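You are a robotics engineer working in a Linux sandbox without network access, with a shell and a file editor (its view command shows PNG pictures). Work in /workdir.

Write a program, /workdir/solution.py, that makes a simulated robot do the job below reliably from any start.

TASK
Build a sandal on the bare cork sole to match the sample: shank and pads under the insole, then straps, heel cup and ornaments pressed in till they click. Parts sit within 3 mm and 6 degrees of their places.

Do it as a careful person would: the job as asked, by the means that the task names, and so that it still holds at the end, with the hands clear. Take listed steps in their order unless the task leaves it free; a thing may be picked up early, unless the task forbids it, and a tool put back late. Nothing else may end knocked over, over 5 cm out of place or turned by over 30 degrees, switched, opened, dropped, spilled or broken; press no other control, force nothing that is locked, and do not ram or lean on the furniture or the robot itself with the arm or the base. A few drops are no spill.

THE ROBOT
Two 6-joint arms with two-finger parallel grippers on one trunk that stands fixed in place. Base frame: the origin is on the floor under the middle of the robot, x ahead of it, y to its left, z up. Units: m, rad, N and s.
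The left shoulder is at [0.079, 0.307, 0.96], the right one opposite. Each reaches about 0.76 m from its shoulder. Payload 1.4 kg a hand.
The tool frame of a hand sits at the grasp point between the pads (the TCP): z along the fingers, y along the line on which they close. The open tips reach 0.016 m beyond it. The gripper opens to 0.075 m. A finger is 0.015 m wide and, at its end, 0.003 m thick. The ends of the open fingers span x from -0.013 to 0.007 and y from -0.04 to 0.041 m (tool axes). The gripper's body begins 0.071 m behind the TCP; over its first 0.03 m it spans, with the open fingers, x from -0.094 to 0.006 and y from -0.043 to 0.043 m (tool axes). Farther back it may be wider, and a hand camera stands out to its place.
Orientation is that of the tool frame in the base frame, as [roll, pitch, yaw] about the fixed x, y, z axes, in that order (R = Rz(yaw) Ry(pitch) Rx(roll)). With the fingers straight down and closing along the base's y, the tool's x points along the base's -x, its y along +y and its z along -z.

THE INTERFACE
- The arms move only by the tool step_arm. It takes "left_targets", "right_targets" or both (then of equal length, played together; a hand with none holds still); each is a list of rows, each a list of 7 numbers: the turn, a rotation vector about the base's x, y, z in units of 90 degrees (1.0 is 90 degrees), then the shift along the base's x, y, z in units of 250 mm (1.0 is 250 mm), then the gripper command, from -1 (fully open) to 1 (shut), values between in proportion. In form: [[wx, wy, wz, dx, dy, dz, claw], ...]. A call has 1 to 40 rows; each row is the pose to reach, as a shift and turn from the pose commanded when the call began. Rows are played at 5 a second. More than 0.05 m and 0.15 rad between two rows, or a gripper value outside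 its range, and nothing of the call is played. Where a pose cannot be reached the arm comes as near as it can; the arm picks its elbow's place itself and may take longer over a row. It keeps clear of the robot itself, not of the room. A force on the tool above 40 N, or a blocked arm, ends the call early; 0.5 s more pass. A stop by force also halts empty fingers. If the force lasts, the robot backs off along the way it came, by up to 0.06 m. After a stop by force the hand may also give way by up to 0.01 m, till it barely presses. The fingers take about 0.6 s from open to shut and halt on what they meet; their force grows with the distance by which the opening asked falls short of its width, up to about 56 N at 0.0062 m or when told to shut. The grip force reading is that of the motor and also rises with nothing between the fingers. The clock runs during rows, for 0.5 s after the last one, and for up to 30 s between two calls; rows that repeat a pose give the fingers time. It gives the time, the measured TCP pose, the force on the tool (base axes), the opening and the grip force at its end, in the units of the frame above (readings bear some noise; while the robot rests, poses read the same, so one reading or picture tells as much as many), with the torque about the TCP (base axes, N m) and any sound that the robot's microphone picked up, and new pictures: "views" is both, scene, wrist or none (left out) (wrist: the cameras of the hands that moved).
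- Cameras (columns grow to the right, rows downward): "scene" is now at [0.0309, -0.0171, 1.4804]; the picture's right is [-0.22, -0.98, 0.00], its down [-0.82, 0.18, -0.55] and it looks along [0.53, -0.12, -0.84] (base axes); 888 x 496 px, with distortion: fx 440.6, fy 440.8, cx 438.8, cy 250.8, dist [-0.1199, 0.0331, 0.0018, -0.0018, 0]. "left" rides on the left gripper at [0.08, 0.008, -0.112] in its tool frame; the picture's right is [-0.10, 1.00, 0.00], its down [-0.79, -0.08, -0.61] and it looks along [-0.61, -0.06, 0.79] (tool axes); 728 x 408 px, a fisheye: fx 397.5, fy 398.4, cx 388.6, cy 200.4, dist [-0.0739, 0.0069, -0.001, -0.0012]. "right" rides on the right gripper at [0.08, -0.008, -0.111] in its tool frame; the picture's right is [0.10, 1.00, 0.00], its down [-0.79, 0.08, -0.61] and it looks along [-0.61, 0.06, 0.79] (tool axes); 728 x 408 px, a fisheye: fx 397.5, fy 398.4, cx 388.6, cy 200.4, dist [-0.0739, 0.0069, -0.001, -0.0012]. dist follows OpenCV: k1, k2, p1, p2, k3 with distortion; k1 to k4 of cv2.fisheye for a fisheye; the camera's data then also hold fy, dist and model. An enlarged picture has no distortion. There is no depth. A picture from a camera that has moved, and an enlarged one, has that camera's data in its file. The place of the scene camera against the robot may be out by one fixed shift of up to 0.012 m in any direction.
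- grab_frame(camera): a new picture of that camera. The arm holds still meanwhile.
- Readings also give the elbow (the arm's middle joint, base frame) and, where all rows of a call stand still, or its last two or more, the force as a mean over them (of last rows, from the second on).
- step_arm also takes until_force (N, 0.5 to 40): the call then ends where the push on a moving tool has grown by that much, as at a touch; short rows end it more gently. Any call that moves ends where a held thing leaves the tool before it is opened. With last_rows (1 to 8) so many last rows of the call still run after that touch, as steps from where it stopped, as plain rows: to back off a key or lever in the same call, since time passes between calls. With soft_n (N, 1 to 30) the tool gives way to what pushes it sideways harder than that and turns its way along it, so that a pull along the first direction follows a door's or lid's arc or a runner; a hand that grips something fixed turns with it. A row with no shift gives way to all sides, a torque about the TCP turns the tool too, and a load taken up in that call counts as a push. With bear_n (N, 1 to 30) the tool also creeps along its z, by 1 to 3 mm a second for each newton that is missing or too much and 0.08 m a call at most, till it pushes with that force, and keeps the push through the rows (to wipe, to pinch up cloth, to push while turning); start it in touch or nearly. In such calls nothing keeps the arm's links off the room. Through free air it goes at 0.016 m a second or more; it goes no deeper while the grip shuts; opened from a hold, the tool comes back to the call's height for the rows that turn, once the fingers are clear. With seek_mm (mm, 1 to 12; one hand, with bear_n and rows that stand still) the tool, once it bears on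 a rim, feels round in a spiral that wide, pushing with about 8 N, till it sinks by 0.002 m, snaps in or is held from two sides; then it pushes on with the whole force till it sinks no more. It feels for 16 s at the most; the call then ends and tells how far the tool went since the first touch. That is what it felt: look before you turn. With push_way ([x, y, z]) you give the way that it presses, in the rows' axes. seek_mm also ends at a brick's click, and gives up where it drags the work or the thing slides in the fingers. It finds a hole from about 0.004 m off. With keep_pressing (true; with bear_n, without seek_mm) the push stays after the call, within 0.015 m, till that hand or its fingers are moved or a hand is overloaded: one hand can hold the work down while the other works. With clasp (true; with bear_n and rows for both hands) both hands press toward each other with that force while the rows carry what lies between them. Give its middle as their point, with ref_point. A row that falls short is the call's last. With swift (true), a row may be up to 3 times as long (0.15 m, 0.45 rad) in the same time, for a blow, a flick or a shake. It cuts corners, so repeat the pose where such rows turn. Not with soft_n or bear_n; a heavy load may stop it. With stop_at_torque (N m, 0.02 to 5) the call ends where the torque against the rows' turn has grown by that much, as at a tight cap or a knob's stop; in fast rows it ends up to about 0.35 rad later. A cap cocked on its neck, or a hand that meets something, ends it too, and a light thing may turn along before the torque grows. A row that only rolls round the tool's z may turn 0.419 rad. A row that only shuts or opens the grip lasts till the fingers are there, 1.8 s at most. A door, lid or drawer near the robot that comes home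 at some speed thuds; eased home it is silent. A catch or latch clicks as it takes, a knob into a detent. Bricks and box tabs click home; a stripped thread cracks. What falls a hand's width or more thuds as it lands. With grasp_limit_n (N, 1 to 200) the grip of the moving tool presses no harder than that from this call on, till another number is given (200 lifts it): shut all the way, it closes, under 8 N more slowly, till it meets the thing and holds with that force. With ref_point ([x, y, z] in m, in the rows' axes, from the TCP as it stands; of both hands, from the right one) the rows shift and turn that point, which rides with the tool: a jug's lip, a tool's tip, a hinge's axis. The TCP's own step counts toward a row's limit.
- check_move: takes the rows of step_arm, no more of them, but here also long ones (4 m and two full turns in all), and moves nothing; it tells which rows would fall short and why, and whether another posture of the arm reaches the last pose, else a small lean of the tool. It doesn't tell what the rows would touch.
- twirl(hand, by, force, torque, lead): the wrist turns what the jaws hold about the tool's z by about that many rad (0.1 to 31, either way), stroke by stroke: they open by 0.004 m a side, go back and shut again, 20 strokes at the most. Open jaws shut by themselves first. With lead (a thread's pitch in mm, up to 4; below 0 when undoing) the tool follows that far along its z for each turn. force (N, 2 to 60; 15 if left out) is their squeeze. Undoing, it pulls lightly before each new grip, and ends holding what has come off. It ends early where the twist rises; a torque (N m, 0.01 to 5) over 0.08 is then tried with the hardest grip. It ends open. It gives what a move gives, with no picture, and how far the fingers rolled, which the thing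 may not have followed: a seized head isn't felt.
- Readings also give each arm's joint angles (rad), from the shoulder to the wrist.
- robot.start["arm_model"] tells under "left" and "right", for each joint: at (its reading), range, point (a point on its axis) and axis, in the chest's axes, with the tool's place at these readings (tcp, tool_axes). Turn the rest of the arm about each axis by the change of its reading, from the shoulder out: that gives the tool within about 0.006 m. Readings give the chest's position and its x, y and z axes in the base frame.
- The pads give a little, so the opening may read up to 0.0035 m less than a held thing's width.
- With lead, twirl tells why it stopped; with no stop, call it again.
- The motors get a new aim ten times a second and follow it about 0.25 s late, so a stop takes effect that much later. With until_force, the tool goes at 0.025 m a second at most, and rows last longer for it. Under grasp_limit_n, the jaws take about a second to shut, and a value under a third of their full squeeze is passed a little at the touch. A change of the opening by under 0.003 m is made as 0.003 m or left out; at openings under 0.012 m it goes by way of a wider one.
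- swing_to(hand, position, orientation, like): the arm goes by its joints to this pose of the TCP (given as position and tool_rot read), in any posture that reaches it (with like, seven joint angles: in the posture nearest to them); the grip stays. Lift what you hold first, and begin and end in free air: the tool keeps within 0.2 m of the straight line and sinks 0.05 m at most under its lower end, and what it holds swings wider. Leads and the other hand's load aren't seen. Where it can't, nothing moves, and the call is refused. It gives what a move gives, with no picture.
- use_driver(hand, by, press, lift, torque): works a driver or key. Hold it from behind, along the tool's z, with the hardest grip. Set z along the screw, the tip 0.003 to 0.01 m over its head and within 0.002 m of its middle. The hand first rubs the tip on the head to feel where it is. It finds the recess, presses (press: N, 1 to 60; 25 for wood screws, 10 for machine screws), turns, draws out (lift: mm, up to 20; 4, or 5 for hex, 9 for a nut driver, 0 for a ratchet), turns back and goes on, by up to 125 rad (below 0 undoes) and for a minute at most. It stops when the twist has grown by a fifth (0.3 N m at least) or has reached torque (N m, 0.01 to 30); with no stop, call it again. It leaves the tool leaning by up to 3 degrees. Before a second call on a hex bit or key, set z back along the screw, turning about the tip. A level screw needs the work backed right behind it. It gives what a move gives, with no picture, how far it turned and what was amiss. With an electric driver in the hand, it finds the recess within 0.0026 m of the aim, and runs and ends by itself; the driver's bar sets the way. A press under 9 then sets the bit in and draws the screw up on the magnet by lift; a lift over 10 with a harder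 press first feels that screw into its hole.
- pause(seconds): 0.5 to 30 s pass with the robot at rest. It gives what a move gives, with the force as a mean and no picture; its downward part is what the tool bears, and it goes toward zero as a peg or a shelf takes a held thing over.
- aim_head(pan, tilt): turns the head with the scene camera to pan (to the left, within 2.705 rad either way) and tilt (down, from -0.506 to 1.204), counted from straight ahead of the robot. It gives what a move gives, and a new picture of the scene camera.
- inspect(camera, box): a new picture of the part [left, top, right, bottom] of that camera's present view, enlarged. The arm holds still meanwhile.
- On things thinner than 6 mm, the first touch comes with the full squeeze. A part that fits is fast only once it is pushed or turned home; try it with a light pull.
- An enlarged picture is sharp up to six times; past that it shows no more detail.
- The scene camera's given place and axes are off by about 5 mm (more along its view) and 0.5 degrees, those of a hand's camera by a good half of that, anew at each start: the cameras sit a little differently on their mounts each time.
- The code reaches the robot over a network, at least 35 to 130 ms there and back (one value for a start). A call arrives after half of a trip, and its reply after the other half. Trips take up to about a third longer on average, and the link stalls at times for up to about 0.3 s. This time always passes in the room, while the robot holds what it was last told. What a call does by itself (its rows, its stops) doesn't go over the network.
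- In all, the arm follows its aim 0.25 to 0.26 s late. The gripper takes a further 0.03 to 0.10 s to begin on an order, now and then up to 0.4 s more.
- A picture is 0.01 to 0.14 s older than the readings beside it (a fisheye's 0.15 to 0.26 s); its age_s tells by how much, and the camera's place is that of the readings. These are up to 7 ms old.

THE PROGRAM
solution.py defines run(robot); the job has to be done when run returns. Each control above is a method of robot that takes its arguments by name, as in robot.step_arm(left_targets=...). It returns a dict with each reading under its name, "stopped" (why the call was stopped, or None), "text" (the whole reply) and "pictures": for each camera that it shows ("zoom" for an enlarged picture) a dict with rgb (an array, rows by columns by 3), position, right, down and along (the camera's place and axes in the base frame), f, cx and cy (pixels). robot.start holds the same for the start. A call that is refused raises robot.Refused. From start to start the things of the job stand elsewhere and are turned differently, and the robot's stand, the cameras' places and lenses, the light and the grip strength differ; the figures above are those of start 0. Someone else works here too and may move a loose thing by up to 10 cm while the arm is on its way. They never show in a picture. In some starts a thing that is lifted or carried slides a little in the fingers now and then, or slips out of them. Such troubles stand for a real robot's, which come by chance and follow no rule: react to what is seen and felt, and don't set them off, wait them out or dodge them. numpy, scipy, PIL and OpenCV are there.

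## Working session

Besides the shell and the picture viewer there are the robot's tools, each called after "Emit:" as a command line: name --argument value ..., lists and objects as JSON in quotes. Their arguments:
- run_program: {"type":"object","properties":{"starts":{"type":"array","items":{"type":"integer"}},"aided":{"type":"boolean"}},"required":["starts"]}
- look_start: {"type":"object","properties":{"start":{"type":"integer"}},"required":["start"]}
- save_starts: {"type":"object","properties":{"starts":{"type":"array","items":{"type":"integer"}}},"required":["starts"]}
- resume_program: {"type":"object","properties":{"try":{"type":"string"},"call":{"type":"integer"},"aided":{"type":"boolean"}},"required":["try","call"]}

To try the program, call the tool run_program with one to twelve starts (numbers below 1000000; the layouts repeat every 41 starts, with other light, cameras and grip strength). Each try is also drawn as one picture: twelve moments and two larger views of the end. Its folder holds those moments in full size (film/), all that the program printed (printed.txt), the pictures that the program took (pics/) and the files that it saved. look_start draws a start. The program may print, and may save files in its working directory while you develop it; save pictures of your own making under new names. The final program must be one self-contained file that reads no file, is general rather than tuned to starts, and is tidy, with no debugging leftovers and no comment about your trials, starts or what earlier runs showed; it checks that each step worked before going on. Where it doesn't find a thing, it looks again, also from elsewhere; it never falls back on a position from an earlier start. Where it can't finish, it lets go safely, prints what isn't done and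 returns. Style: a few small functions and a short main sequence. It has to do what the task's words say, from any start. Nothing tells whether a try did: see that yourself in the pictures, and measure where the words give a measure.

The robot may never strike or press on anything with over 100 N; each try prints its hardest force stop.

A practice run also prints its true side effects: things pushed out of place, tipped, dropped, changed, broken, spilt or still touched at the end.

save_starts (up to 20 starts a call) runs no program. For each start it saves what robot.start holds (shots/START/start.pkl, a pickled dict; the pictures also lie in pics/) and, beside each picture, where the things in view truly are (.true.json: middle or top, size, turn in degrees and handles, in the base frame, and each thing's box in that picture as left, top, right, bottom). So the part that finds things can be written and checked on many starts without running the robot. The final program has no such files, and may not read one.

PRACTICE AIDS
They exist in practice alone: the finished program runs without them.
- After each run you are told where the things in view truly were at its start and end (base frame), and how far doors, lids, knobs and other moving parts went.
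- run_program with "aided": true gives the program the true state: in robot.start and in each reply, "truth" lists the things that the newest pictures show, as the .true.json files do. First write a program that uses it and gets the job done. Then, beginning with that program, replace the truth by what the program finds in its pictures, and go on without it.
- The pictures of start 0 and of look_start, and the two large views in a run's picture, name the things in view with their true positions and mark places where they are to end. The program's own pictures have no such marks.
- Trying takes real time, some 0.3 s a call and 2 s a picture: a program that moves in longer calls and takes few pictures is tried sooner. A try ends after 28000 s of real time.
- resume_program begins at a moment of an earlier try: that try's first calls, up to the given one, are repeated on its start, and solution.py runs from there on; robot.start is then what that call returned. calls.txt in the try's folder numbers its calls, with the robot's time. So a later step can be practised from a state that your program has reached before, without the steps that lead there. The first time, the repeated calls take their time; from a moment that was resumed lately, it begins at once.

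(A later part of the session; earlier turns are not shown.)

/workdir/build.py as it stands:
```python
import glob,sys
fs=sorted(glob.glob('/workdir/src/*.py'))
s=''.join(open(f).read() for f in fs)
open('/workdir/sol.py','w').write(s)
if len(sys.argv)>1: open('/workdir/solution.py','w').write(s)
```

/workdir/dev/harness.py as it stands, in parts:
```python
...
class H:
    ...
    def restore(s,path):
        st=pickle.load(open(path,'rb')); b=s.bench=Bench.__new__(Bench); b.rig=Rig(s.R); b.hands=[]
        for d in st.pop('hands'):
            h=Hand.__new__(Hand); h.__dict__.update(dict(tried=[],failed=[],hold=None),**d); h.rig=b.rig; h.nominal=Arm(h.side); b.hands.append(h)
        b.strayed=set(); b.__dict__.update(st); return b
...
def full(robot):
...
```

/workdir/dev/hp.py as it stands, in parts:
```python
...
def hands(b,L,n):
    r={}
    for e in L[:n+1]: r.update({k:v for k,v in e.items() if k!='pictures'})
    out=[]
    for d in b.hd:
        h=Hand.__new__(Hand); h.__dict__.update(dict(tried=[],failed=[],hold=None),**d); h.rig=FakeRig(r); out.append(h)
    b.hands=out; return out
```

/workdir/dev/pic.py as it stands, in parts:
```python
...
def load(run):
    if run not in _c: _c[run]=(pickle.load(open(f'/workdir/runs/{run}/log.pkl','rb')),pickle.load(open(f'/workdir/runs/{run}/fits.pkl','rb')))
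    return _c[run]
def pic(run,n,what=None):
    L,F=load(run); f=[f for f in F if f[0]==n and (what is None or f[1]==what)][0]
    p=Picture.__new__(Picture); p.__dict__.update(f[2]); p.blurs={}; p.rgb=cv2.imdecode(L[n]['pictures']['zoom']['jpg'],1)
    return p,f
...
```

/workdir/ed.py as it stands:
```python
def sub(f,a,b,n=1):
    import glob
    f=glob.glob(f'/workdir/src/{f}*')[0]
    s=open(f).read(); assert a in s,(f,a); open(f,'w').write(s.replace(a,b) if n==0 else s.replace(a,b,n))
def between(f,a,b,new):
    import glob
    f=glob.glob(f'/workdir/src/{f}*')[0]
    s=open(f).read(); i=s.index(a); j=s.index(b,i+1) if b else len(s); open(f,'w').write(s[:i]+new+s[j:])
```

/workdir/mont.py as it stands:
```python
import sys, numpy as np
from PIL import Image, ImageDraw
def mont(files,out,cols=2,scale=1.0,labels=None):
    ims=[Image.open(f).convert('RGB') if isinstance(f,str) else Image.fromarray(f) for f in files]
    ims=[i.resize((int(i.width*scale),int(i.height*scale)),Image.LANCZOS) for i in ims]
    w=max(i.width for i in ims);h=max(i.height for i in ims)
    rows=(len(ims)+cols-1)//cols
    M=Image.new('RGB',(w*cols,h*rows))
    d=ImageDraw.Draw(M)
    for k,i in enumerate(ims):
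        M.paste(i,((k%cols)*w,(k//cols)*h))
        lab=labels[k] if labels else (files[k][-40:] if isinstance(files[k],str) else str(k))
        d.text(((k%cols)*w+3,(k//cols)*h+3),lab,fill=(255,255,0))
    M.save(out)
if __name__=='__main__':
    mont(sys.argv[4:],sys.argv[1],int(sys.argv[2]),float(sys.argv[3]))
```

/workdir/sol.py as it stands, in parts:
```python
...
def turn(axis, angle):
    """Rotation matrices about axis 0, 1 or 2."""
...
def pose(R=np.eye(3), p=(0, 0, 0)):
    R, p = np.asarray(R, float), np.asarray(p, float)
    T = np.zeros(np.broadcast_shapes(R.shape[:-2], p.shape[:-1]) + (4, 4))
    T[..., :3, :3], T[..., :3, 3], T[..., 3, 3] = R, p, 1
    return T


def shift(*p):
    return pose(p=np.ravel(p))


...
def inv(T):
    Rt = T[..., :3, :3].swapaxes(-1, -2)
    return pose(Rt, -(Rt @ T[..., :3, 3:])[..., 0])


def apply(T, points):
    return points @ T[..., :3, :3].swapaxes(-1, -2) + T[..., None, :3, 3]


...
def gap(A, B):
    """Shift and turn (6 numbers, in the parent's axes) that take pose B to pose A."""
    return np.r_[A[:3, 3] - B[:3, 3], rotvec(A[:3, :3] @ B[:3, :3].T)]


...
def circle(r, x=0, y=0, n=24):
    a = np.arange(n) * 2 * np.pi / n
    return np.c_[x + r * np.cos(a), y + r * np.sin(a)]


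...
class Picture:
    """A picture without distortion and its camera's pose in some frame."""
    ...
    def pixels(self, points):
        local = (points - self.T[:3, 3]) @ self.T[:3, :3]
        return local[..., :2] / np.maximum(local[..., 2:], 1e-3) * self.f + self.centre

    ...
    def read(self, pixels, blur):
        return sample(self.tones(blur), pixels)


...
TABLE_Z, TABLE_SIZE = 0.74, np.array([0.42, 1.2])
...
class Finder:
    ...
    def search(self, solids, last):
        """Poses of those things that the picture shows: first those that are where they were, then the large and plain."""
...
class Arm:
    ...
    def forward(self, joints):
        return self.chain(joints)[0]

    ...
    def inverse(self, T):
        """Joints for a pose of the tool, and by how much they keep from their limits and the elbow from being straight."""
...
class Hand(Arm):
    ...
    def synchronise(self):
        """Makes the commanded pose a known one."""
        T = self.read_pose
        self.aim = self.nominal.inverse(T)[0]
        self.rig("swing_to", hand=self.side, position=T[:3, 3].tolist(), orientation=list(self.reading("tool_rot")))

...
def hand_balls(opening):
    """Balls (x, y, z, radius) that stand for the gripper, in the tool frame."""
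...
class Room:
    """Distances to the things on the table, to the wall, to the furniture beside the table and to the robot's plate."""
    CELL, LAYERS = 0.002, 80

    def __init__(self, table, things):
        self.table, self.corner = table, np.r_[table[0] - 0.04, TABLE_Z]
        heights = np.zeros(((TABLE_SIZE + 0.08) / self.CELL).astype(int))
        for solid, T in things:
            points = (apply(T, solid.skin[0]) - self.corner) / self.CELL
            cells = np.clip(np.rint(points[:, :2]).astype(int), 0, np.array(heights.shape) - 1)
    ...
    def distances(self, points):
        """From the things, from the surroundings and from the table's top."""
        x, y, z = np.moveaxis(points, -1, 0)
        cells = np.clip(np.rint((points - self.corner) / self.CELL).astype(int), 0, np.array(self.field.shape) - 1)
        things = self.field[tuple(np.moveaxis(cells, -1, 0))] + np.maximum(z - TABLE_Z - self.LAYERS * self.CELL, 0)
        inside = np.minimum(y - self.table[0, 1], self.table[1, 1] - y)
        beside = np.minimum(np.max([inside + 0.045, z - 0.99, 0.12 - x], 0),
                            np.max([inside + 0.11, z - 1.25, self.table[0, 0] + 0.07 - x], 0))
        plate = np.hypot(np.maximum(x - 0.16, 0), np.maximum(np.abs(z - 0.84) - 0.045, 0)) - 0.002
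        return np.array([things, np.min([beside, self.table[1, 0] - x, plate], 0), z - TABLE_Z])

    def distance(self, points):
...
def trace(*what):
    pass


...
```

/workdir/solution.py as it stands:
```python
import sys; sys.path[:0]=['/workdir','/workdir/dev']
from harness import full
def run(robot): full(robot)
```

```bash
cd /workdir && grep -l "check_move" dev/*.py runs/*/solution.py 2>/dev/null | head; ls dev | tr '\n' ' '; python3 - <<'E'
import pickle,glob,re
L=pickle.load(open('/workdir/runs/076_start99/log.pkl','rb'))
for i,e in enumerate(L):
    t=e.get('text','')
    if "robot's body" in t: print(i,[l for l in t.split('\n') if "robot's body" in l][0][:300], e.get('left_position'),e.get('left_tool_rot'))
E
```

```text
runs/013_start17/solution.py
__pycache__ absent.py aimbias.py aims.py an1.py arm0.py b1.py b2.py b3.py b4.py ba.py bk.py blocked.py buckle.pkl buckle2.pkl c1.py c2.py cache_top.py caldata.py calfit.py caltest.py caltest2.py cow.py crop.py crops.py cu.py cup.pkl cupfit.py dbg88.py dbg99.py dbgfind.py dbgtop.py downs.py drift.py elbow.py exp.py falls.py fb.py fs.py fs2.py fs3.py gstat.py harness.py hp.py ht.py instep.pkl js.py kin.py kin2.py lay.py lay0.py lean.py leg.py logrig.py m_cup.py m_cup2.py m_finger.py m_orn.py m_orn2.py m_orn3.py m_sole.py m_sole2.py m_strap.py moves.py padbias.py padbias2.py padbias3.py pads.py pads2.py pads3.py pic.py pop.py press.py replay.py res.py res2.py show.py side.py slid.py sole.pkl sole2.pkl sole3.pkl st.py st2.py stitch.py studfeat.py studfeat2.py studfeat3.py studfeat4.py studset.py studshow.py t1.py t2.py t3.py t4.py t5.py t6.py t_cal.py t_flip.py t_hold.py t_ins.py t_ins2.py t_orn.py t_orn2.py t_pad.py t_pad2.py t_pad3.py t_rng.py t_shiny.py tf.py tf2.py tfind.py tg.py tilts.py tip.py toe.pkl tp.py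 tp2.py tp3.py tr.py trk.py unwrap.py vp.py why.py wide.pkl x0.py x_ins.py x_touch.py 174 left hand out of reach, approached as far as the arm can: row 7 (row 7: the arm would meet the robot's body; short by 0.004 m and 0.017 rad) [0.1893, 0.3025, 0.7976] [-3.084, -0.717, 2.505]
198 left hand out of reach, approached as far as the arm can: row 2 (row 2: the arm would meet the robot's body; short by 0.004 m and 0.0 rad) [0.1739, 0.2999, 0.7822] [3.131, -0.705, -2.691]
200 left hand out of reach, approached as far as the arm can: row 1 (row 1: the arm would meet the robot's body; short by 0.03 m and 0.0 rad) [0.1759, 0.2991, 0.7813] [3.14, -0.7, -2.693]
247 left hand out of reach, approached as far as the arm can: row 7 (row 7: the arm would meet the robot's body; short by 0.003 m and 0.017 rad) [0.1908, 0.2973, 0.8021] [-3.07, -0.777, 2.527]
248 left hand out of reach, approached as far as the arm can: row 1 (row 1: the arm would meet the robot's body; short by 0.026 m and 0.0 rad) [0.1906, 0.2974, 0.8032] [-3.068, -0.78, 2.526]
273 left hand out of reach, approached as far as the arm can: row 3 (row 3: the arm would meet the robot's body; short by 0.011 m and 0.0 rad) [0.1675, 0.2981, 0.7834] [3.117, -0.726, -2.714]
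294 left hand out of reach, approached as far as the arm can: row 3 (row 3: the arm would meet the robot's body; short by 0.004 m and 0.0 rad) [0.1854, 0.2994, 0.7903] [-3.079, -0.759, 2.377]
297 left hand out of reach, approached as far as the arm can: row 1 (row 1: the arm would meet the robot's body; short by 0.025 m and 0.0 rad) [0.1855, 0.2998, 0.7923] [-3.079, -0.759, 2.379]
```

```bash
cd /workdir && grep -n -B3 -A12 "check_move" runs/013_start17/solution.py | head -60; head -c 1500 runs/013_start17/printed.txt; cat dev/logrig.py
```

```text
15-            xs=np.arange(.34,.1,-.01); Ts=[pose(Rm,[.34,y,.93])]+[pose(Rm,[x,y,z]) for x in xs]
16-            start=h.forward(h.aim); rows=[np.r_[d[3:]/(np.pi/2),d[:3]/.25,-1].tolist() for d in (gap(T,start) for T in Ts)]
17-            play=[round(float(h.inverse(T)[1]),2) for T in Ts]
18:            r=rig('check_move',left_targets=rows); print((y,yaw,tilt,z),'first play<0 row',next((i+1 for i,p in enumerate(play) if p<0),None),r['text'][:420])
19-        T=pose(turn(1,.35)@turn(2,np.radians(-115))@DOWN,[.36,.1,.88]); u,p=h.inverse(T); print(u,p)
20-        if p>0: h.go(u); rig('grab_frame',camera='left')
21-        T=pose(turn(1,.5)@turn(2,np.radians(-130))@DOWN,[.33,.0,.86]); u,p=h.inverse(T); print(u,p)
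22-        if p>0: h.go(u); rig('grab_frame',camera='left')
23-    finally: R.save()
(0.05, 0, 0, 0.755) first play<0 row None left hand would fall short: row 20, 21, 22, 23, 24, 25 (row 20: the arm would meet the robot's body; short by 0.011 m and 0.0 rad; no clear posture reaches the last pose from here)
(0.05, -90, 0, 0.755) first play<0 row None left hand would fall short: row 14, 15, 16, 17, 18, 19, 20, 21, 22, 23, 24, 25 (row 14: the arm would meet the robot's body; short by 0.007 m and 0.0 rad; no clear posture reaches the last pose from here)
(0.1, 0, 20, 0.755) first play<0 row 1 left hand would fall short: row 1, 21, 22, 23, 24, 25 (row 1: joint 4 at its end (1 is at the shoulder); short by 0.012 m and 0.035 rad; no clear posture reaches the last pose from here)
(0.1, 0, 35, 0.755) first play<0 row 1 left hand would fall short: row 1, 2, 22, 23, 24, 25 (row 1: joint 4 at its end (1 is at the shoulder); short by 0.09 m and 0.279 rad; no clear posture reaches the last pose from here; it does with the tool turned by [0.0, 0.524, 0.0] rad about the base axes)
(0.1, -90, 20, 0.755) first play<0 row 1 left hand would fall short: row 1, 16, 17, 18, 19, 20, 21, 22, 23, 24, 25 (row 1: joint 4 at its end (1 is at the shoulder); short by 0.009 m and 0.052 rad; no clear posture reaches the last pose from here)
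(0.3, 0, 20, 0.755) first play<0 row None left hand would fall short: row 21, 22, 23, 24, 25 (row 21: the arm would meet the robot's body; short by 0.007 m and 0.0 rad; no clear posture reaches the last pose from here)
(0.3, 90, 25, 0.755) first play<0 roimport sys,time,pickle; sys.path[:0]=['/workdir','/workdir/dev']
import numpy as np
np.set_printoptions(precision=2,suppress=True,linewidth=200)
class Logged:
    """wraps robot; keeps every call"""
    def __init__(s,robot):
        s._r=robot; s.start=robot.start; s.Refused=robot.Refused; s.log=[dict(robot.start,n=0,call='start',args={})]; s.notes=[]
    def __getattr__(s,name):
        def f(**k):
            t=time.time(); r=getattr(s._r,name)(**k)
            e={kk:v for kk,v in r.items() if kk!='arm_model'}; e.update(call=name,args=k,n=len(s.log),wall=time.time()-t); s.pack(e); s.log.append(e); return r
        return f
    def pack(s,e):
        import cv2
        if e.get('pictures'): e['pictures']={k:v if v['rgb'] is None else dict(v,rgb=None,jpg=cv2.imencode('.jpg',np.asarray(v['rgb']),[1,97,cv2.IMWRITE_JPEG_SAMPLING_FACTOR,cv2.IMWRITE_JPEG_SAMPLING_FACTOR_444])[1]) for k,v in e['pictures'].items()}
    def save(s):
        s.pack(s.log[0]); pickle.dump(s.log,open('log.pkl','wb'))
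```

```bash
cd /workdir && cat > solution.py <<'E'
import sys; sys.path[:0]=['/workdir','/workdir/dev']
from harness import *
import re
def run(robot):
    h=H(robot); b=h.restore('/workdir/runs/076_start99/state153.pkl'); hand=b.hands[0]; hand.synchronise(); N=hand.nominal
    out=[]
    for z in (0.76,0.785):
      for lean in (0,10,20,25,30,35,45):
        for yaw in (-90,-60,-45,-30,0,30,45,60,90):
            R=turn(2,np.radians(yaw))@turn(1,np.pi+np.radians(lean))
            xs=np.linspace(.26,.116,37); Ts=[pose(R,[.27,.3,.83])]+[pose(R,[x,.3,z]) for x in xs]
            play=N.inverse(np.array(Ts))[1]
            if play[1:].max()<0.02: continue
            start=N.forward(hand.aim); rows=[np.r_[d[3:]/(np.pi/2),d[:3]/.25,1-2*46/75].tolist() for d in (gap(T,start) for T in Ts)]
            t=b.rig('check_move',left_targets=rows)['text']
            m=re.search(r"row (\d+): ([^;]*); short by ([\d.]+) m",t)
            out.append((z,lean,yaw,R,(int(m[1]),m[2],float(m[3])) if m else None,Ts))
    pickle.dump(out,open('probe.pkl','wb'))
E
```

```text
(no output)
```

Emit:
resume_program --try "076_start99" --call 153 --aided true

```text
start 99: the program ran to its end; ended at 404 s after 127 calls; force stops 0; side effects: none; picture: runs/077_start99/film.png
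truly, at the start (base frame, m): cork sole middle [0.381, 0.194, 0.757], turned -176.0 degrees; shoe shank middle [0.369, 0.43, 0.755], turned -160.0 degrees; heel pad middle [0.179, 0.298, 0.744], turned -18.0 degrees; forefoot pad middle [0.543, 0.408, 0.744], turned 93.0 degrees; leather insole middle [0.263, 0.375, 0.756], turned 177.0 degrees; heel cup middle [0.519, -0.341, 0.763], turned 36.0 degrees; toe strap middle [0.287, -0.09, 0.749], turned 8.0 degrees; wide strap middle [0.309, -0.298, 0.757], turned 60.0 degrees; instep strap middle [0.201, -0.214, 0.753], turned 106.0 degrees; small dome stud middle [0.362, -0.114, 0.747], turned -101.0 degrees; sandal buckle middle [0.542, -0.224, 0.762], turned 180.0 degrees; large dome stud middle [0.373, 0.017, 0.747], turned -110.0 degrees; insole rest middle [0.263, 0.376, 0.747], turned -93.0 degrees; shank block middle [0.369, 0.43, 0.746], turned -70.0 degrees; finished sandal middle [0.526, 0.093, 0.795], turned 179.0 degrees; sample sign middle [0.54, -0.105, 0.765], turned -90.0 degrees
truly, at the end (base frame, m): cork sole middle [0.381, 0.194, 0.757], turned -176.0 degrees; shoe shank middle [0.381, 0.211, 0.768], turned 4.0 degrees; heel pad middle [0.179, 0.298, 0.744], turned -18.0 degrees; forefoot pad middle [0.543, 0.408, 0.744], turned 93.0 degrees; leather insole middle [0.263, 0.375, 0.756], turned 177.0 degrees; heel cup middle [0.519, -0.341, 0.763], turned 36.0 degrees; toe strap middle [0.287, -0.09, 0.749], turned 8.0 degrees; wide strap middle [0.309, -0.298, 0.757], turned 60.0 degrees; instep strap middle [0.201, -0.214, 0.753], turned 106.0 degrees; small dome stud middle [0.362, -0.114, 0.747], turned -101.0 degrees; sandal buckle middle [0.542, -0.224, 0.762], turned 180.0 degrees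; large dome stud middle [0.373, 0.017, 0.747], turned -110.0 degrees; finished sandal middle [0.526, 0.093, 0.795], turned 179.0 degrees; shank block middle [0.369, 0.43, 0.746], turned -70.0 degrees; vacuum flask middle [0.3, -0.67, 1.086], turned 0.0 degrees; sample sign middle [0.54, -0.105, 0.765], turned -90.0 degrees
```

```bash
cd /workdir && cat > dev/dbgp.py <<'E'
from pic import *
out=pickle.load(open('/workdir/runs/077_start99/probe.pkl','rb'))
b=hand_balls(46)
for z,lean,yaw,R,m,Ts in out:
    if not m or 'body' not in m[1]: print(z,lean,yaw,m); continue
    T=Ts[m[0]-1]; T=shift(m[2],0,0)@T
    c=apply(T,b[:,:3]); d=np.hypot(np.maximum(c[:,0]-.16,0),np.maximum(abs(c[:,2]-.84)-.045,0))-.002-b[:,3]
    print(z,lean,yaw,'x',round(T[0,3],3),'short',m[2],'model',round(d.min()*1e3,1),(b[d.argmin()]*1e3).round(), (c[d.argmin()]*1e3).round()[[0,2]])
E
cd dev; python3 dbgp.py | awk 'NR<=70' | cut -c1-110
```

```text
0.76 0 -90 x 0.207 short 0.003 model -5.9 [  6. -48. -62.   4.] [159. 822.]
0.76 0 -60 x 0.2 short 0.004 model -25.0 [  85.    0. -115.   23.] [158. 875.]
0.76 0 -45 x 0.195 short 0.003 model -25.0 [  85.    0. -115.   23.] [135. 875.]
0.76 0 -30 x 0.189 short 0.005 model -26.0 [  45.    0. -115.   24.] [150. 875.]
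0.76 0 0 x 0.207 short 0.007 model -25.0 [  85.    0. -115.   23.] [122. 875.]
0.76 0 30 x 0.198 short 0.006 model -26.0 [  45.    0. -115.   24.] [159. 875.]
0.76 0 45 x 0.195 short 0.007 model -25.0 [  85.    0. -115.   23.] [135. 875.]
0.76 0 60 x 0.202 short 0.006 model -25.0 [  85.    0. -115.   23.] [160. 875.]
0.76 0 90 (1, 'joint 6 at its end (1 is at the shoulder)', 0.108)
0.76 10 -90 x 0.207 short 0.003 model -5.9 [  6. -48. -62.   4.] [159. 822.]
0.76 10 -60 x 0.195 short 0.007 model -20.7 [  85.    0. -115.   23.] [163. 888.]
0.76 10 -45 x 0.188 short 0.004 model -22.0 [  85.    0. -115.   23.] [143. 888.]
0.76 10 -30 x 0.18 short 0.004 model -26.0 [  45.    0. -115.   24.] [159. 881.]
0.76 10 0 x 0.181 short 0.005 model -26.0 [  45.    0. -115.   24.] [157. 881.]
0.76 10 30 x 0.181 short 0.005 model -26.0 [  45.    0. -115.   24.] [160. 881.]
0.76 10 45 x 0.189 short 0.005 model -22.0 [  85.    0. -115.   23.] [144. 888.]
0.76 10 60 x 0.197 short 0.005 model -19.1 [  85.    0. -115.   23.] [165. 888.]
0.76 10 90 (1, 'joint 6 at its end (1 is at the shoulder)', 0.108)
0.76 20 -90 x 0.207 short 0.003 model -5.9 [  6. -48. -62.   4.] [159. 820.]
0.76 20 -60 x 0.191 short 0.007 model -8.8 [  85.    0. -115.   23.] [171. 897.]
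0.76 20 -45 x 0.182 short 0.006 model -12.9 [  85.    0. -115.   23.] [153. 897.]
0.76 20 -30 x 0.174 short 0.006 model -14.6 [  45.    0. -115.   24.] [171. 883.]
0.76 20 0 x 0.159 short 0.003 model -26.0 [  45.    0. -115.   24.] [156. 883.]
0.76 20 30 x 0.173 short 0.005 model -15.6 [  45.    0. -115.   24.] [170. 883.]
0.76 20 45 x 0.182 short 0.006 model -12.9 [  85.    0. -115.   23.] [153. 897.]
0.76 20 60 x 0.19 short 0.006 model -9.4 [  85.    0. -115.   23.] [170. 897.]
0.76 20 90 (1, 'joint 6 at its end (1 is at the shoulder)', 0.108)
0.76 25 -90 x 0.207 short 0.003 model -5.9 [  6. -48. -62.   4.] [159. 819.]
0.76 25 -60 x 0.189 short 0.005 model -5.9 [  6. -48. -62.   4.] [158. 819.]
0.76 25 -45 x 0.179 short 0.003 model -9.9 [  85.    0. -115.   23.] [159. 900.]
0.76 25 -30 x 0.171 short 0.007 model -9.9 [  85.    0. -115.   23.] [146. 900.]
0.76 25 0 x 0.156 short 0.004 model -22.2 [  45.    0. -115.   24.] [164. 883.]
0.76 25 30 x 0.17 short 0.006 model -9.9 [  85.    0. -115.   23.] [145. 900.]
0.76 25 45 x 0.178 short 0.006 model -9.9 [  85.    0. -115.   23.] [158. 900.]
0.76 25 60 x 0.187 short 0.003 model -5.9 [  6.  48. -62.   4.] [156. 819.]
0.76 25 90 (1, 'joint 6 at its end (1 is at the shoulder)', 0.108)
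0.76 30 -90 x 0.207 short 0.003 model -5.9 [  6. -48. -62.   4.] [159. 817.]
0.76 30 -60 x 0.186 short 0.006 model -5.9 [  6. -48. -62.   4.] [157. 817.]
0.76 30 -45 x 0.176 short 0.004 model -7.3 [  85.    0. -115.   23.] [165. 902.]
0.76 30 -30 x 0.168 short 0.004 model -7.9 [  85.    0. -115.   23.] [154. 902.]
0.76 30 0 x 0.152 short 0.004 model -15.5 [  45.    0. -115.   24.] [171. 882.]
0.76 30 30 x 0.168 short 0.004 model -7.9 [  85.    0. -115.   23.] [154. 902.]
0.76 30 45 x 0.176 short 0.004 model -7.3 [  85.    0. -115.   23.] [165. 902.]
0.76 30 60 x 0.185 short 0.005 model -5.9 [  6.  48. -62.   4.] [156. 817.]
0.76 30 90 (1, 'joint 6 at its end (1 is at the shoulder)', 0.108)
0.76 35 -90 x 0.206 short 0.006 model -6.0 [-44. -38. -75.  12.] [168. 796.]
0.76 35 -60 x 0.184 short 0.004 model -5.9 [  6. -48. -62.   4.] [158. 814.]
0.76 35 -45 x 0.174 short 0.006 model -5.4 [  6. -46. -52.   3.] [159. 807.]
0.76 35 -30 x 0.166 short 0.006 model -6.8 [  85.    0. -115.   23.] [163. 903.]
0.76 35 0 x 0.149 short 0.005 model -7.9 [  45.    0. -115.   24.] [178. 880.]
0.76 35 30 x 0.166 short 0.006 model -6.8 [  85.    0. -115.   23.] [163. 903.]
0.76 35 45 x 0.174 short 0.006 model -5.4 [  6.  46. -52.   3.] [159. 807.]
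0.76 35 60 x 0.182 short 0.006 model -5.9 [  6.  48. -62.   4.] [156. 814.]
0.76 35 90 (1, 'joint 6 at its end (1 is at the shoulder)', 0.107)
0.76 45 -90 x 0.203 short 0.003 model -9.0 [  0. -38. -75.  12.] [165. 813.]
0.76 45 -60 x 0.18 short 0.004 model -5.9 [  6. -48. -62.   4.] [158. 808.]
0.76 45 -45 x 0.169 short 0.005 model -5.4 [  6. -46. -52.   3.] [159. 802.]
0.76 45 -30 x 0.16 short 0.004 model -4.3 [  6. -44. -43.   3.] [161. 795.]
0.76 45 0 x 0.14 short 0.004 model -8.5 [  85.    0. -115.   23.] [161. 901.]
0.76 45 30 x 0.159 short 0.007 model -4.8 [  6.  44. -43.   3.] [160. 795.]
0.76 45 45 x 0.17 short 0.006 model -5.2 [  6.  46. -52.   3.] [160. 802.]
0.76 45 60 x 0.179 short 0.003 model -5.9 [  6.  48. -62.   4.] [157. 808.]
0.76 45 90 (1, 'joint 6 at its end (1 is at the shoulder)', 0.106)
0.785 0 -90 x 0.208 short 0.008 model -5.9 [  6. -48. -62.   4.] [160. 847.]
0.785 0 -60 x 0.2 short 0.004 model -10.0 [  85.    0. -115.   23.] [158. 900.]
0.785 0 -45 x 0.196 short 0.004 model -10.4 [  45.    0. -115.   24.] [164. 900.]
0.785 0 -30 x 0.189 short 0.005 model -11.0 [  45.    0. -115.   24.] [150. 900.]
0.785 0 0 x 0.2 short 0.004 model -11.0 [  45.    0. -115.   24.] [155. 900.]
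0.785 0 30 x 0.187 short 0.003 model -11.0 [  45.    0. -115.   24.] [148. 900.]
0.785 0 45 x 0.195 short 0.007 model -10.7 [  45.    0. -115.   24.] [163. 900.]
```

```bash
cd /workdir && cat > dev/dbgp2.py <<'E'
from pic import *
from mont import mont
run='076_start99'; L,F=load(run)
ims=[]
for n in (155,177,85,179,106,111):
    p,f=pic(run,n); im=(255*(p.rgb/255.)**.6).astype(np.uint8).copy()
    for (x,z),col in (((.15,.88),(255,0,0)),((.15,.80),(0,255,0)),((.15,.86),(0,128,255))):
        P=np.array([(x,y,z) for y in np.linspace(-.4,.6,201)]); loc=apply(inv(p.T),P); P=P[loc[:,2]>.005]
        for q in p.pixels(P):
            if abs(q).max()<3000: cv2.circle(im,tuple(q.astype(int).tolist()),3,col,-1)
    print(n,p.T[:3,3]); ims.append(im[...,::-1])
mont(ims,'/workdir/v/m.png',3,.55)
E
cd dev; python3 dbgp2.py
```

```text
155 [0.221 0.279 0.97 ]
177 [0.274 0.319 1.058]
85 [0.255 0.215 1.05 ]
179 [0.214 0.334 0.968]
106 [0.235 0.03  1.026]
111 [0.256 0.216 1.05 ]
```

View /workdir/v/m.png

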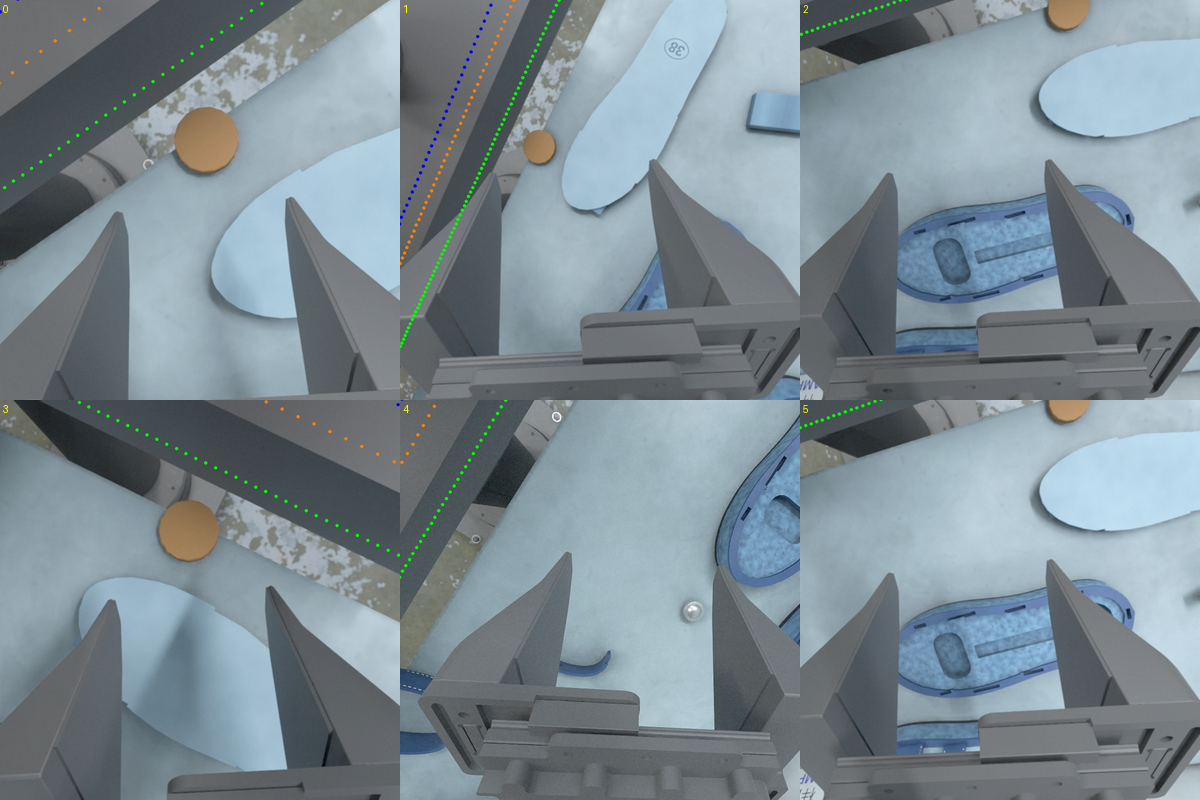

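```bash
cd /workdir && cat > dev/dbgp3.py <<'E'
from pic import *
run='076_start99'; L,F=load(run)
def profile(p,ys,x=.16):
    zs=np.arange(.76,.92,.001); out=[]
    for y in ys:
        P=np.c_[0*zs+x,0*zs+y,zs]; px=p.pixels(P); ok=(px>3).all(1)&(px<np.array(p.rgb.shape[1::-1])-3).all(1)
        v=np.full(len(zs),np.nan); q=px[ok].astype(int); v[ok]=p.rgb[q[:,1],q[:,0]].mean(1); out.append(v)
    v=np.nanmedian(out,0); g=np.abs(np.gradient(v)); g=np.nan_to_num(g)
    pk=[k for k in range(2,len(zs)-2) if g[k]==g[k-2:k+3].max() and g[k]>3]
    return [(round(zs[k],3),int(v[k-2]) if v[k-2]==v[k-2] else 0,int(v[k+2]) if v[k+2]==v[k+2] else 0) for k in pk]
import warnings; warnings.simplefilter('ignore')
for n in (155,177,179,106):
    p,f=pic(run,n); y=p.T[1,3]; print(n,p.T[:3,3],profile(p,y+np.linspace(-.06,.06,13)))
for n in range(9,13):
    z=dict(L[n]['pictures']['zoom']); z['rgb']=cv2.imdecode(z['jpg'],1); p=Picture(z)
    print(n,p.T[:3,3],profile(p,np.linspace(-.6,.6,121)))
E
cd dev; python3 dbgp3.py | sed 's/np.float64//g'
```

```text
155 [0.221 0.279 0.97 ] [((0.768), 85, 94), ((0.773), 94, 130), ((0.781), 124, 86), ((0.787), 85, 97), ((0.792), 97, 114), ((0.796), 114, 96), ((0.804), 97, 39), ((0.864), 30, 64)]
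177 [0.274 0.319 1.058] [((0.765), 92, 112), ((0.773), 121, 115), ((0.778), 106, 90), ((0.783), 90, 98), ((0.79), 104, 99), ((0.791), 113, 89), ((0.798), 91, 36), ((0.859), 33, 63)]
179 [0.214 0.334 0.968] [((0.763), 108, 85), ((0.773), 80, 112), ((0.778), 114, 82), ((0.782), 82, 89), ((0.791), 114, 95), ((0.798), 93, 86), ((0.808), 86, 36), ((0.866), 28, 57)]
106 [0.235 0.03  1.026] [((0.77), 43, 20), ((0.779), 24, 20), ((0.786), 21, 42), ((0.852), 35, 57)]
9 [0.032 0.    1.48 ] [((0.838), 119, 200)]
10 [0.032 0.    1.48 ] []
11 [0.032 0.    1.48 ] []
12 [0.032 0.    1.48 ] []
```

```bash
cd /workdir && python3 - <<'E'
import glob,re
n=0
for f in sorted(glob.glob('runs/06*/trace.txt')+glob.glob('runs/07*/trace.txt')):
    L=open(f).read().split('\n'); last=None; cnt=0
    for i,l in enumerate(L):
        if 'at grasp' in l: last=[float(x) for x in re.search(r'grasp \[(.*)\]',l)[1].split()]; cnt+=1
        elif 'gripped' in l:
            n+=1
            if last and (cnt>3): print(f[5:17],l[:40],last[:3],cnt,'|',L[i+1][:50])
            last=None; cnt=0
        elif 'in the way' in l: print(f[5:17],l,last); cnt=0
print(n)
E
```

```text
061_start13/ [14] gripped buckle 53.900000000000006 5 [-0.4, 0.8, -0.4] 5 | [16] hold buckle r q 0.68 n 403 [-0.7 -2.7  1.3  0
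061_start13/ [321] gripped buckle 54.199999999999996  [-1.9, 1.7, -1.9] 6 | [323] hold buckle l q 0.56 n 361 [ 0.  -0.9 -0.4  
062_start13/ [70] gripped buckle 53.8 55.869608470813 [0.0, 0.5, 0.2] 4 | [72] hold buckle r q 0.65 n 357 [ 0.1 -0.2  0.8 -1
063_start41/ [537] gripped wide strap 33.7 33.9000019 [0.4, 0.1, -0.0] 4 | [539] hold wide strap r q 0.92 n 580 [ 0.6 -0.1  0
063_start41/ [734] gripped buckle 26.2 27.45714283555 [1.0, -0.7, 0.3] 4 | [736] hold buckle r q 0.83 n 385 [-0.2  0.1 -0.7 -
063_start45/ [216] gripped toe strap 3.7 5.2227416709 [-0.3, -0.7, 0.4] 4 | [218] hold toe strap l q 0.90 n 503 [-0.7 -0.   1.
063_start45/ [535] gripped buckle 26.7 28.14036224011 [-0.0, 0.7, 0.4] 4 | [537] hold buckle r q 0.88 n 599 [ 1.1  0.4 -0.4 -
063_start45/ [667] gripped large stud 20.799999999999 [1.9, -0.5, 0.5] 7 | [669] hold large stud l q 0.94 n 606 [-0.7 -0.6  1
063_start48/ [218] gripped toe strap 3.3 4.3115136889 [-0.5, 0.1, 0.2] 4 | [220] hold toe strap l q 0.94 n 443 [-0.3 -0.6  0.
063_start48/ [364] gripped instep strap 2.59999999999 [-1.2, 0.7, -0.8] 5 | [366] hold instep strap r q 0.92 n 512 [ 0.2  1.  
063_start48/ [456] gripped heel cup 61.69999999999999 [-1.5, 1.2, -0.0] 4 | [458] hold heel cup l q 0.96 n 538 [-0.6  0.8  0.3
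063_start50/ [326] gripped insole 0.1 63.821524027825 [-0.7, -0.0, -0.7] 4 | [326] TROUBLE the fingers missed the insole
063_start50/ [372] gripped insole 0.0 63.879645176303 [-1.2, 0.8, -1.5] 6 | [372] TROUBLE the fingers missed the insole
063_start54/ [297] gripped insole 0.0 64.070442749789 [0.3, 0.5, -1.0] 6 | [297] TROUBLE the fingers missed the insole
063_start54/ [356] gripped insole 0.0 64.070442749789 [0.0, -0.5, -1.0] 6 | [356] TROUBLE the fingers missed the insole
063_start54/ [378] gripped insole 0.0 63.879645176303 [-0.6, 0.9, -1.4] 6 | [378] TROUBLE the fingers missed the insole
063_start54/ [402] gripped insole 0.0 64.070442749789 [-1.4, 1.3, -1.6] 6 | [402] TROUBLE the fingers missed the insole
063_start61/ [220] gripped insole 57.5 63.02804034915 [0.4, -0.4, 0.7] 4 | [222] hold insole l q 0.88 n 689 [ 16.8 -18.9   0.
063_start68/ [78] gripped shank 13.0 13.9999999999859 [-2.4, 0.2, -2.9] 6 | [80] hold shank l q 0.64 n 657 [ 6.3  3.5 -3.7 -4.
063_start68/ [192] gripped shank 13.0 13.999999999985 [1.0, -0.1, 1.2] 4 | [194] hold shank l q 0.95 n 558 [ 2.4  0.2 -1.6 -0
063_start68/ [349] gripped toe strap 3.8 5.6386341542 [-0.8, 1.2, -0.7] 4 | [351] hold toe strap l q 0.92 n 331 [ 2.8 -1.3  0.
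063_start68/ [453] gripped wide strap 33.8 33.9000019 [1.3, 0.2, 0.5] 4 | [455] hold wide strap l q 0.94 n 589 [-0.3 -0.3 -0
074_start68/ [77] gripped small stud 12.7 14.00000013 [0.1, 0.0, -0.3] 5 | [79] hold small stud r q 0.92 n 491 [ 0.1  0.2 -0.
075_start92/ [74] gripped shank 13.0 13.9999999999859 [0.0, 0.8, 0.4] 4 | [76] hold shank l q 0.95 n 543 [-0.1  0.4  0.6 -0.
075_start92/ [289] gripped wide strap 3.4 5.718425401 [-1.5, -0.5, -0.2] 4 | [291] hold wide strap r q 0.78 n 414 [ 0.7 -0.  -0
075_start92/ [333] gripped instep strap 2.5 3.4155266 [0.1, -0.6, -0.4] 4 | [335] hold instep strap r q 0.84 n 644 [-0.   0.  
075_start93/ [81] gripped shank 0.0 13.99999999998599 [-3.9, -0.3, -3.3] 6 | [81] TROUBLE the fingers missed the shank
075_start93/ [541] gripped small stud 13.299999999999 [-0.8, 0.6, -0.2] 4 | [543] hold small stud r q 0.96 n 531 [ 0.3  2.9 -3
075_start94/ [255] gripped toe strap 4.19999999999999 [-0.7, -0.4, 0.1] 4 | [257] hold toe strap l q 0.89 n 493 [ 0.6 -1.1 -0.
075_start94/ [360] gripped instep strap 25.4999999999 [1.9, 0.0, 1.4] 5 | [362] hold instep strap r q 0.92 n 572 [ 0.8  0.7 
075_start94/ [390] gripped heel cup 3.0 68.1325020531 [-1.4, 0.6, -0.1] 4 | [390] TROUBLE the fingers missed the heel cup
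075_start95/ [308] gripped toe strap 17.6 17.90000099 [1.0, 1.5, 0.7] 5 | [310] hold toe strap r q 0.91 n 599 [ 1.6  1.4  0.
075_start95/ [360] gripped wide strap 33.7 33.9000019 [-1.6, 1.5, 0.4] 5 | [362] hold wide strap r q 0.94 n 576 [-1.1  1.1  0
075_start96/ [106] gripped heel pad 33.8 35.700000097 [0.3, -1.1, -0.4] 5 | [108] hold heel pad l q 0.91 n 768 [ 0.1 -0.9  0.2
075_start96/ [459] gripped buckle 26.4 28.13954755588 [-0.4, -0.1, -0.2] 4 | [461] hold buckle r q 0.89 n 599 [-0.9  0.4 -0.3  
076_start100 [547] gripped small stud 13.299999999999 [-1.6, -1.4, -0.7] 4 | [549] hold small stud r q 0.75 n 548 [ 2.2  2.4 -2
076_start102 [124] gripped forefoot pad 28.0 29.99999 [0.6, -0.4, 0.9] 4 | [126] hold forefoot pad l q 0.91 n 754 [ 0.4 -0.3 
076_start103 [261] gripped wide strap 3.3 5.388242282 [0.0, 0.3, 0.2] 4 | [263] hold wide strap l q 0.80 n 417 [-0.6 -0.4 -0
076_start88/ [528] gripped buckle 26.9 28.14036224011 [-0.7, 0.1, 0.1] 5 | [530] hold buckle l q 0.87 n 600 [ 0.7  0.1 -0.2 -
076_start97/ [400] gripped heel cup 67.0 68.132502053 [1.5, -0.8, 0.4] 5 | [402] hold heel cup r q 0.92 n 682 [ 0.3 -0.1  0.7
076_start97/ [421] gripped heel cup 61.4 62.451750942 [0.1, -0.7, -0.1] 4 | [423] hold heel cup l q 0.91 n 539 [ 0.   0.2  0.2
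076_start98/ [402] gripped heel cup 61.8 62.451750942 [-0.7, 0.1, -0.4] 4 | [404] hold heel cup l q 0.91 n 510 [-0.2  1.   0.7
076_start99/ [170] gripped heel pad 0.0 35.7000000979 [3.1, -2.1, -6.2] 6 | [170] TROUBLE the fingers missed the heel pad
076_start99/ [194] gripped heel pad 1.0 35.7000000979 [0.4, -1.0, -6.5] 6 | [194] TROUBLE the fingers missed the heel pad
076_start99/ [220] gripped heel pad 0.0 35.7000000979 [5.5, -0.6, -6.8] 6 | [220] TROUBLE the fingers missed the heel pad
076_start99/ [243] gripped heel pad 0.0 35.7000000979 [4.9, -1.8, -7.2] 6 | [243] TROUBLE the fingers missed the heel pad
076_start99/ [269] gripped heel pad 0.0 35.7000000979 [3.1, -0.1, -7.7] 6 | [269] TROUBLE the fingers missed the heel pad
076_start99/ [293] gripped heel pad 33.7 35.700000097 [2.3, -1.3, -3.7] 6 | [296] hold heel pad l q 0.79 n 737 [-0.2  0.6  0.8
539
```

```bash
cd /workdir && cp -r src bak/src_077 && python3 - <<'E'
from ed import *
sub('60',"""        plate = np.hypot(np.maximum(x - 0.16, 0), np.maximum(np.abs(z - 0.84) - 0.045, 0)) - 0.002
        return np.array([things, np.min([beside, self.table[1, 0] - x, plate], 0), z - TABLE_Z])
""","""        plate = np.hypot(np.maximum(x - 0.16, 0), np.maximum(np.abs(z - 0.826) - 0.032, 0)) - 0.002
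        trunk = np.maximum(x - 0.105, z - 0.96)
        return np.array([things, np.min([beside, self.table[1, 0] - x, plate, trunk], 0), z - TABLE_Z])
""")
sub('60',"and to the robot's plate.","and to the robot's body.")
E
python3 build.py; cd dev; python3 dbg99.py | sed -n '/-----/,$p' | sed 's/np.float64//; s/array//g'; cd ..; python3 - <<'E'
import glob,re
for f in sorted(glob.glob('runs/06*/trace.txt')+glob.glob('runs/07*/trace.txt')):
    L=open(f).read().split('\n'); zs=[]
    for i,l in enumerate(L):
        if 'at grasp' in l: zs.append(float(re.search(r'grasp \[(.*)\]',l)[1].split()[2]))
        elif 'gripped' in l:
            if any(z<-t for z,t in zip(zs,(8,5.4,2.8,2.8,2.8,2.8))): print(f[5:17],l[:40],zs)
            zs=[]
        elif 'in the way' in l: zs=[]
E
```

```text
-----
pad [0.171 0.299 0.741]
((4.8), 1, ([6.6, 8.9, 2.6]), ([-0.42, -0.01, -0.91]), ([-0.9 , -0.08,  0.42]), 54)
((4.9), 1, ([6.6, 7.7, 1.8]), ([-0.4 , -0.12, -0.91]), ([-0.9 , -0.15,  0.42]), 54)
((5.5), 0, ([5.4, 3.2, 3.3]), ([-0.33,  0.08, -0.94]), ([-0.91,  0.22,  0.34]), 46)
((5.5), 0, ([8.2, 3.2, 3.3]), ([-0.34, -0.01, -0.94]), ([-0.94, -0.03,  0.34]), 46)
((5.5), 0, ([3.6, 8.8, 3.3]), ([-0.42, -0.01, -0.91]), ([-0.91, -0.03,  0.42]), 46)
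((5.5), 0, ([3.6, 5.8, 3.3]), ([-0.4 , -0.12, -0.91]), ([-0.87, -0.26,  0.42]), 46)
((5.6), 1, ([11.7,  3.2,  2.7]), ([-0.34, -0.01, -0.94]), ([-0.94, -0.09,  0.34]), 54)
((5.6), 1, ([6.8, 3.2, 2.7]), ([-0.34, -0.01, -0.94]), ([-0.94,  0.03,  0.34]), 54)
((7.2), 1, ([ 2. , 16.2,  1.8]), ([-0.5 ,  0.04, -0.86]), ([-0.87, -0.03,  0.5 ]), 54)
((7.4), 1, ([ 1.8, 10.5,  2.4]), ([-0.48, -0.14, -0.87]), ([-0.85, -0.19,  0.5 ]), 54)
((19.0), 0, ([0.4, 9.3, 3.3]), ([-0.48, -0.14, -0.87]), ([-0.83, -0.25,  0.5 ]), 46)
((19.0), 0, ([ 0.4, 16.2,  3.3]), ([-0.5 , -0.01, -0.87]), ([-0.87, -0.03,  0.5 ]), 46)
24
061_start13/ [321] gripped buckle 54.199999999999996  [-4.8, -2.1, -1.9, -3.5, -2.0, -1.9]
063_start68/ [78] gripped shank 13.0 13.9999999999859 [-3.3, -3.7, -3.2, -3.2, -3.2, -2.9]
075_start93/ [81] gripped shank 0.0 13.99999999998599 [-4.8, -4.8, -4.5, -4.0, -3.8, -3.3]
075_start94/ [503] gripped heel cup 59.7 61.539874635 [-17.6, 0.3]
076_start99/ [170] gripped heel pad 0.0 35.7000000979 [-5.7, -5.9, -6.0, -6.1, -6.2, -6.2]
076_start99/ [194] gripped heel pad 1.0 35.7000000979 [-5.5, -5.8, -6.2, -6.2, -6.6, -6.5]
076_start99/ [220] gripped heel pad 0.0 35.7000000979 [-5.3, -6.0, -6.8, -6.3, -6.5, -6.8]
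076_start99/ [243] gripped heel pad 0.0 35.7000000979 [-7.3, -6.8, -6.9, -7.0, -7.0, -7.2]
076_start99/ [269] gripped heel pad 0.0 35.7000000979 [-7.2, -7.3, -7.1, -7.4, -7.8, -7.7]
076_start99/ [293] gripped heel pad 33.7 35.700000097 [-3.3, -3.7, -3.3, -3.4, -3.5, -3.7]
```

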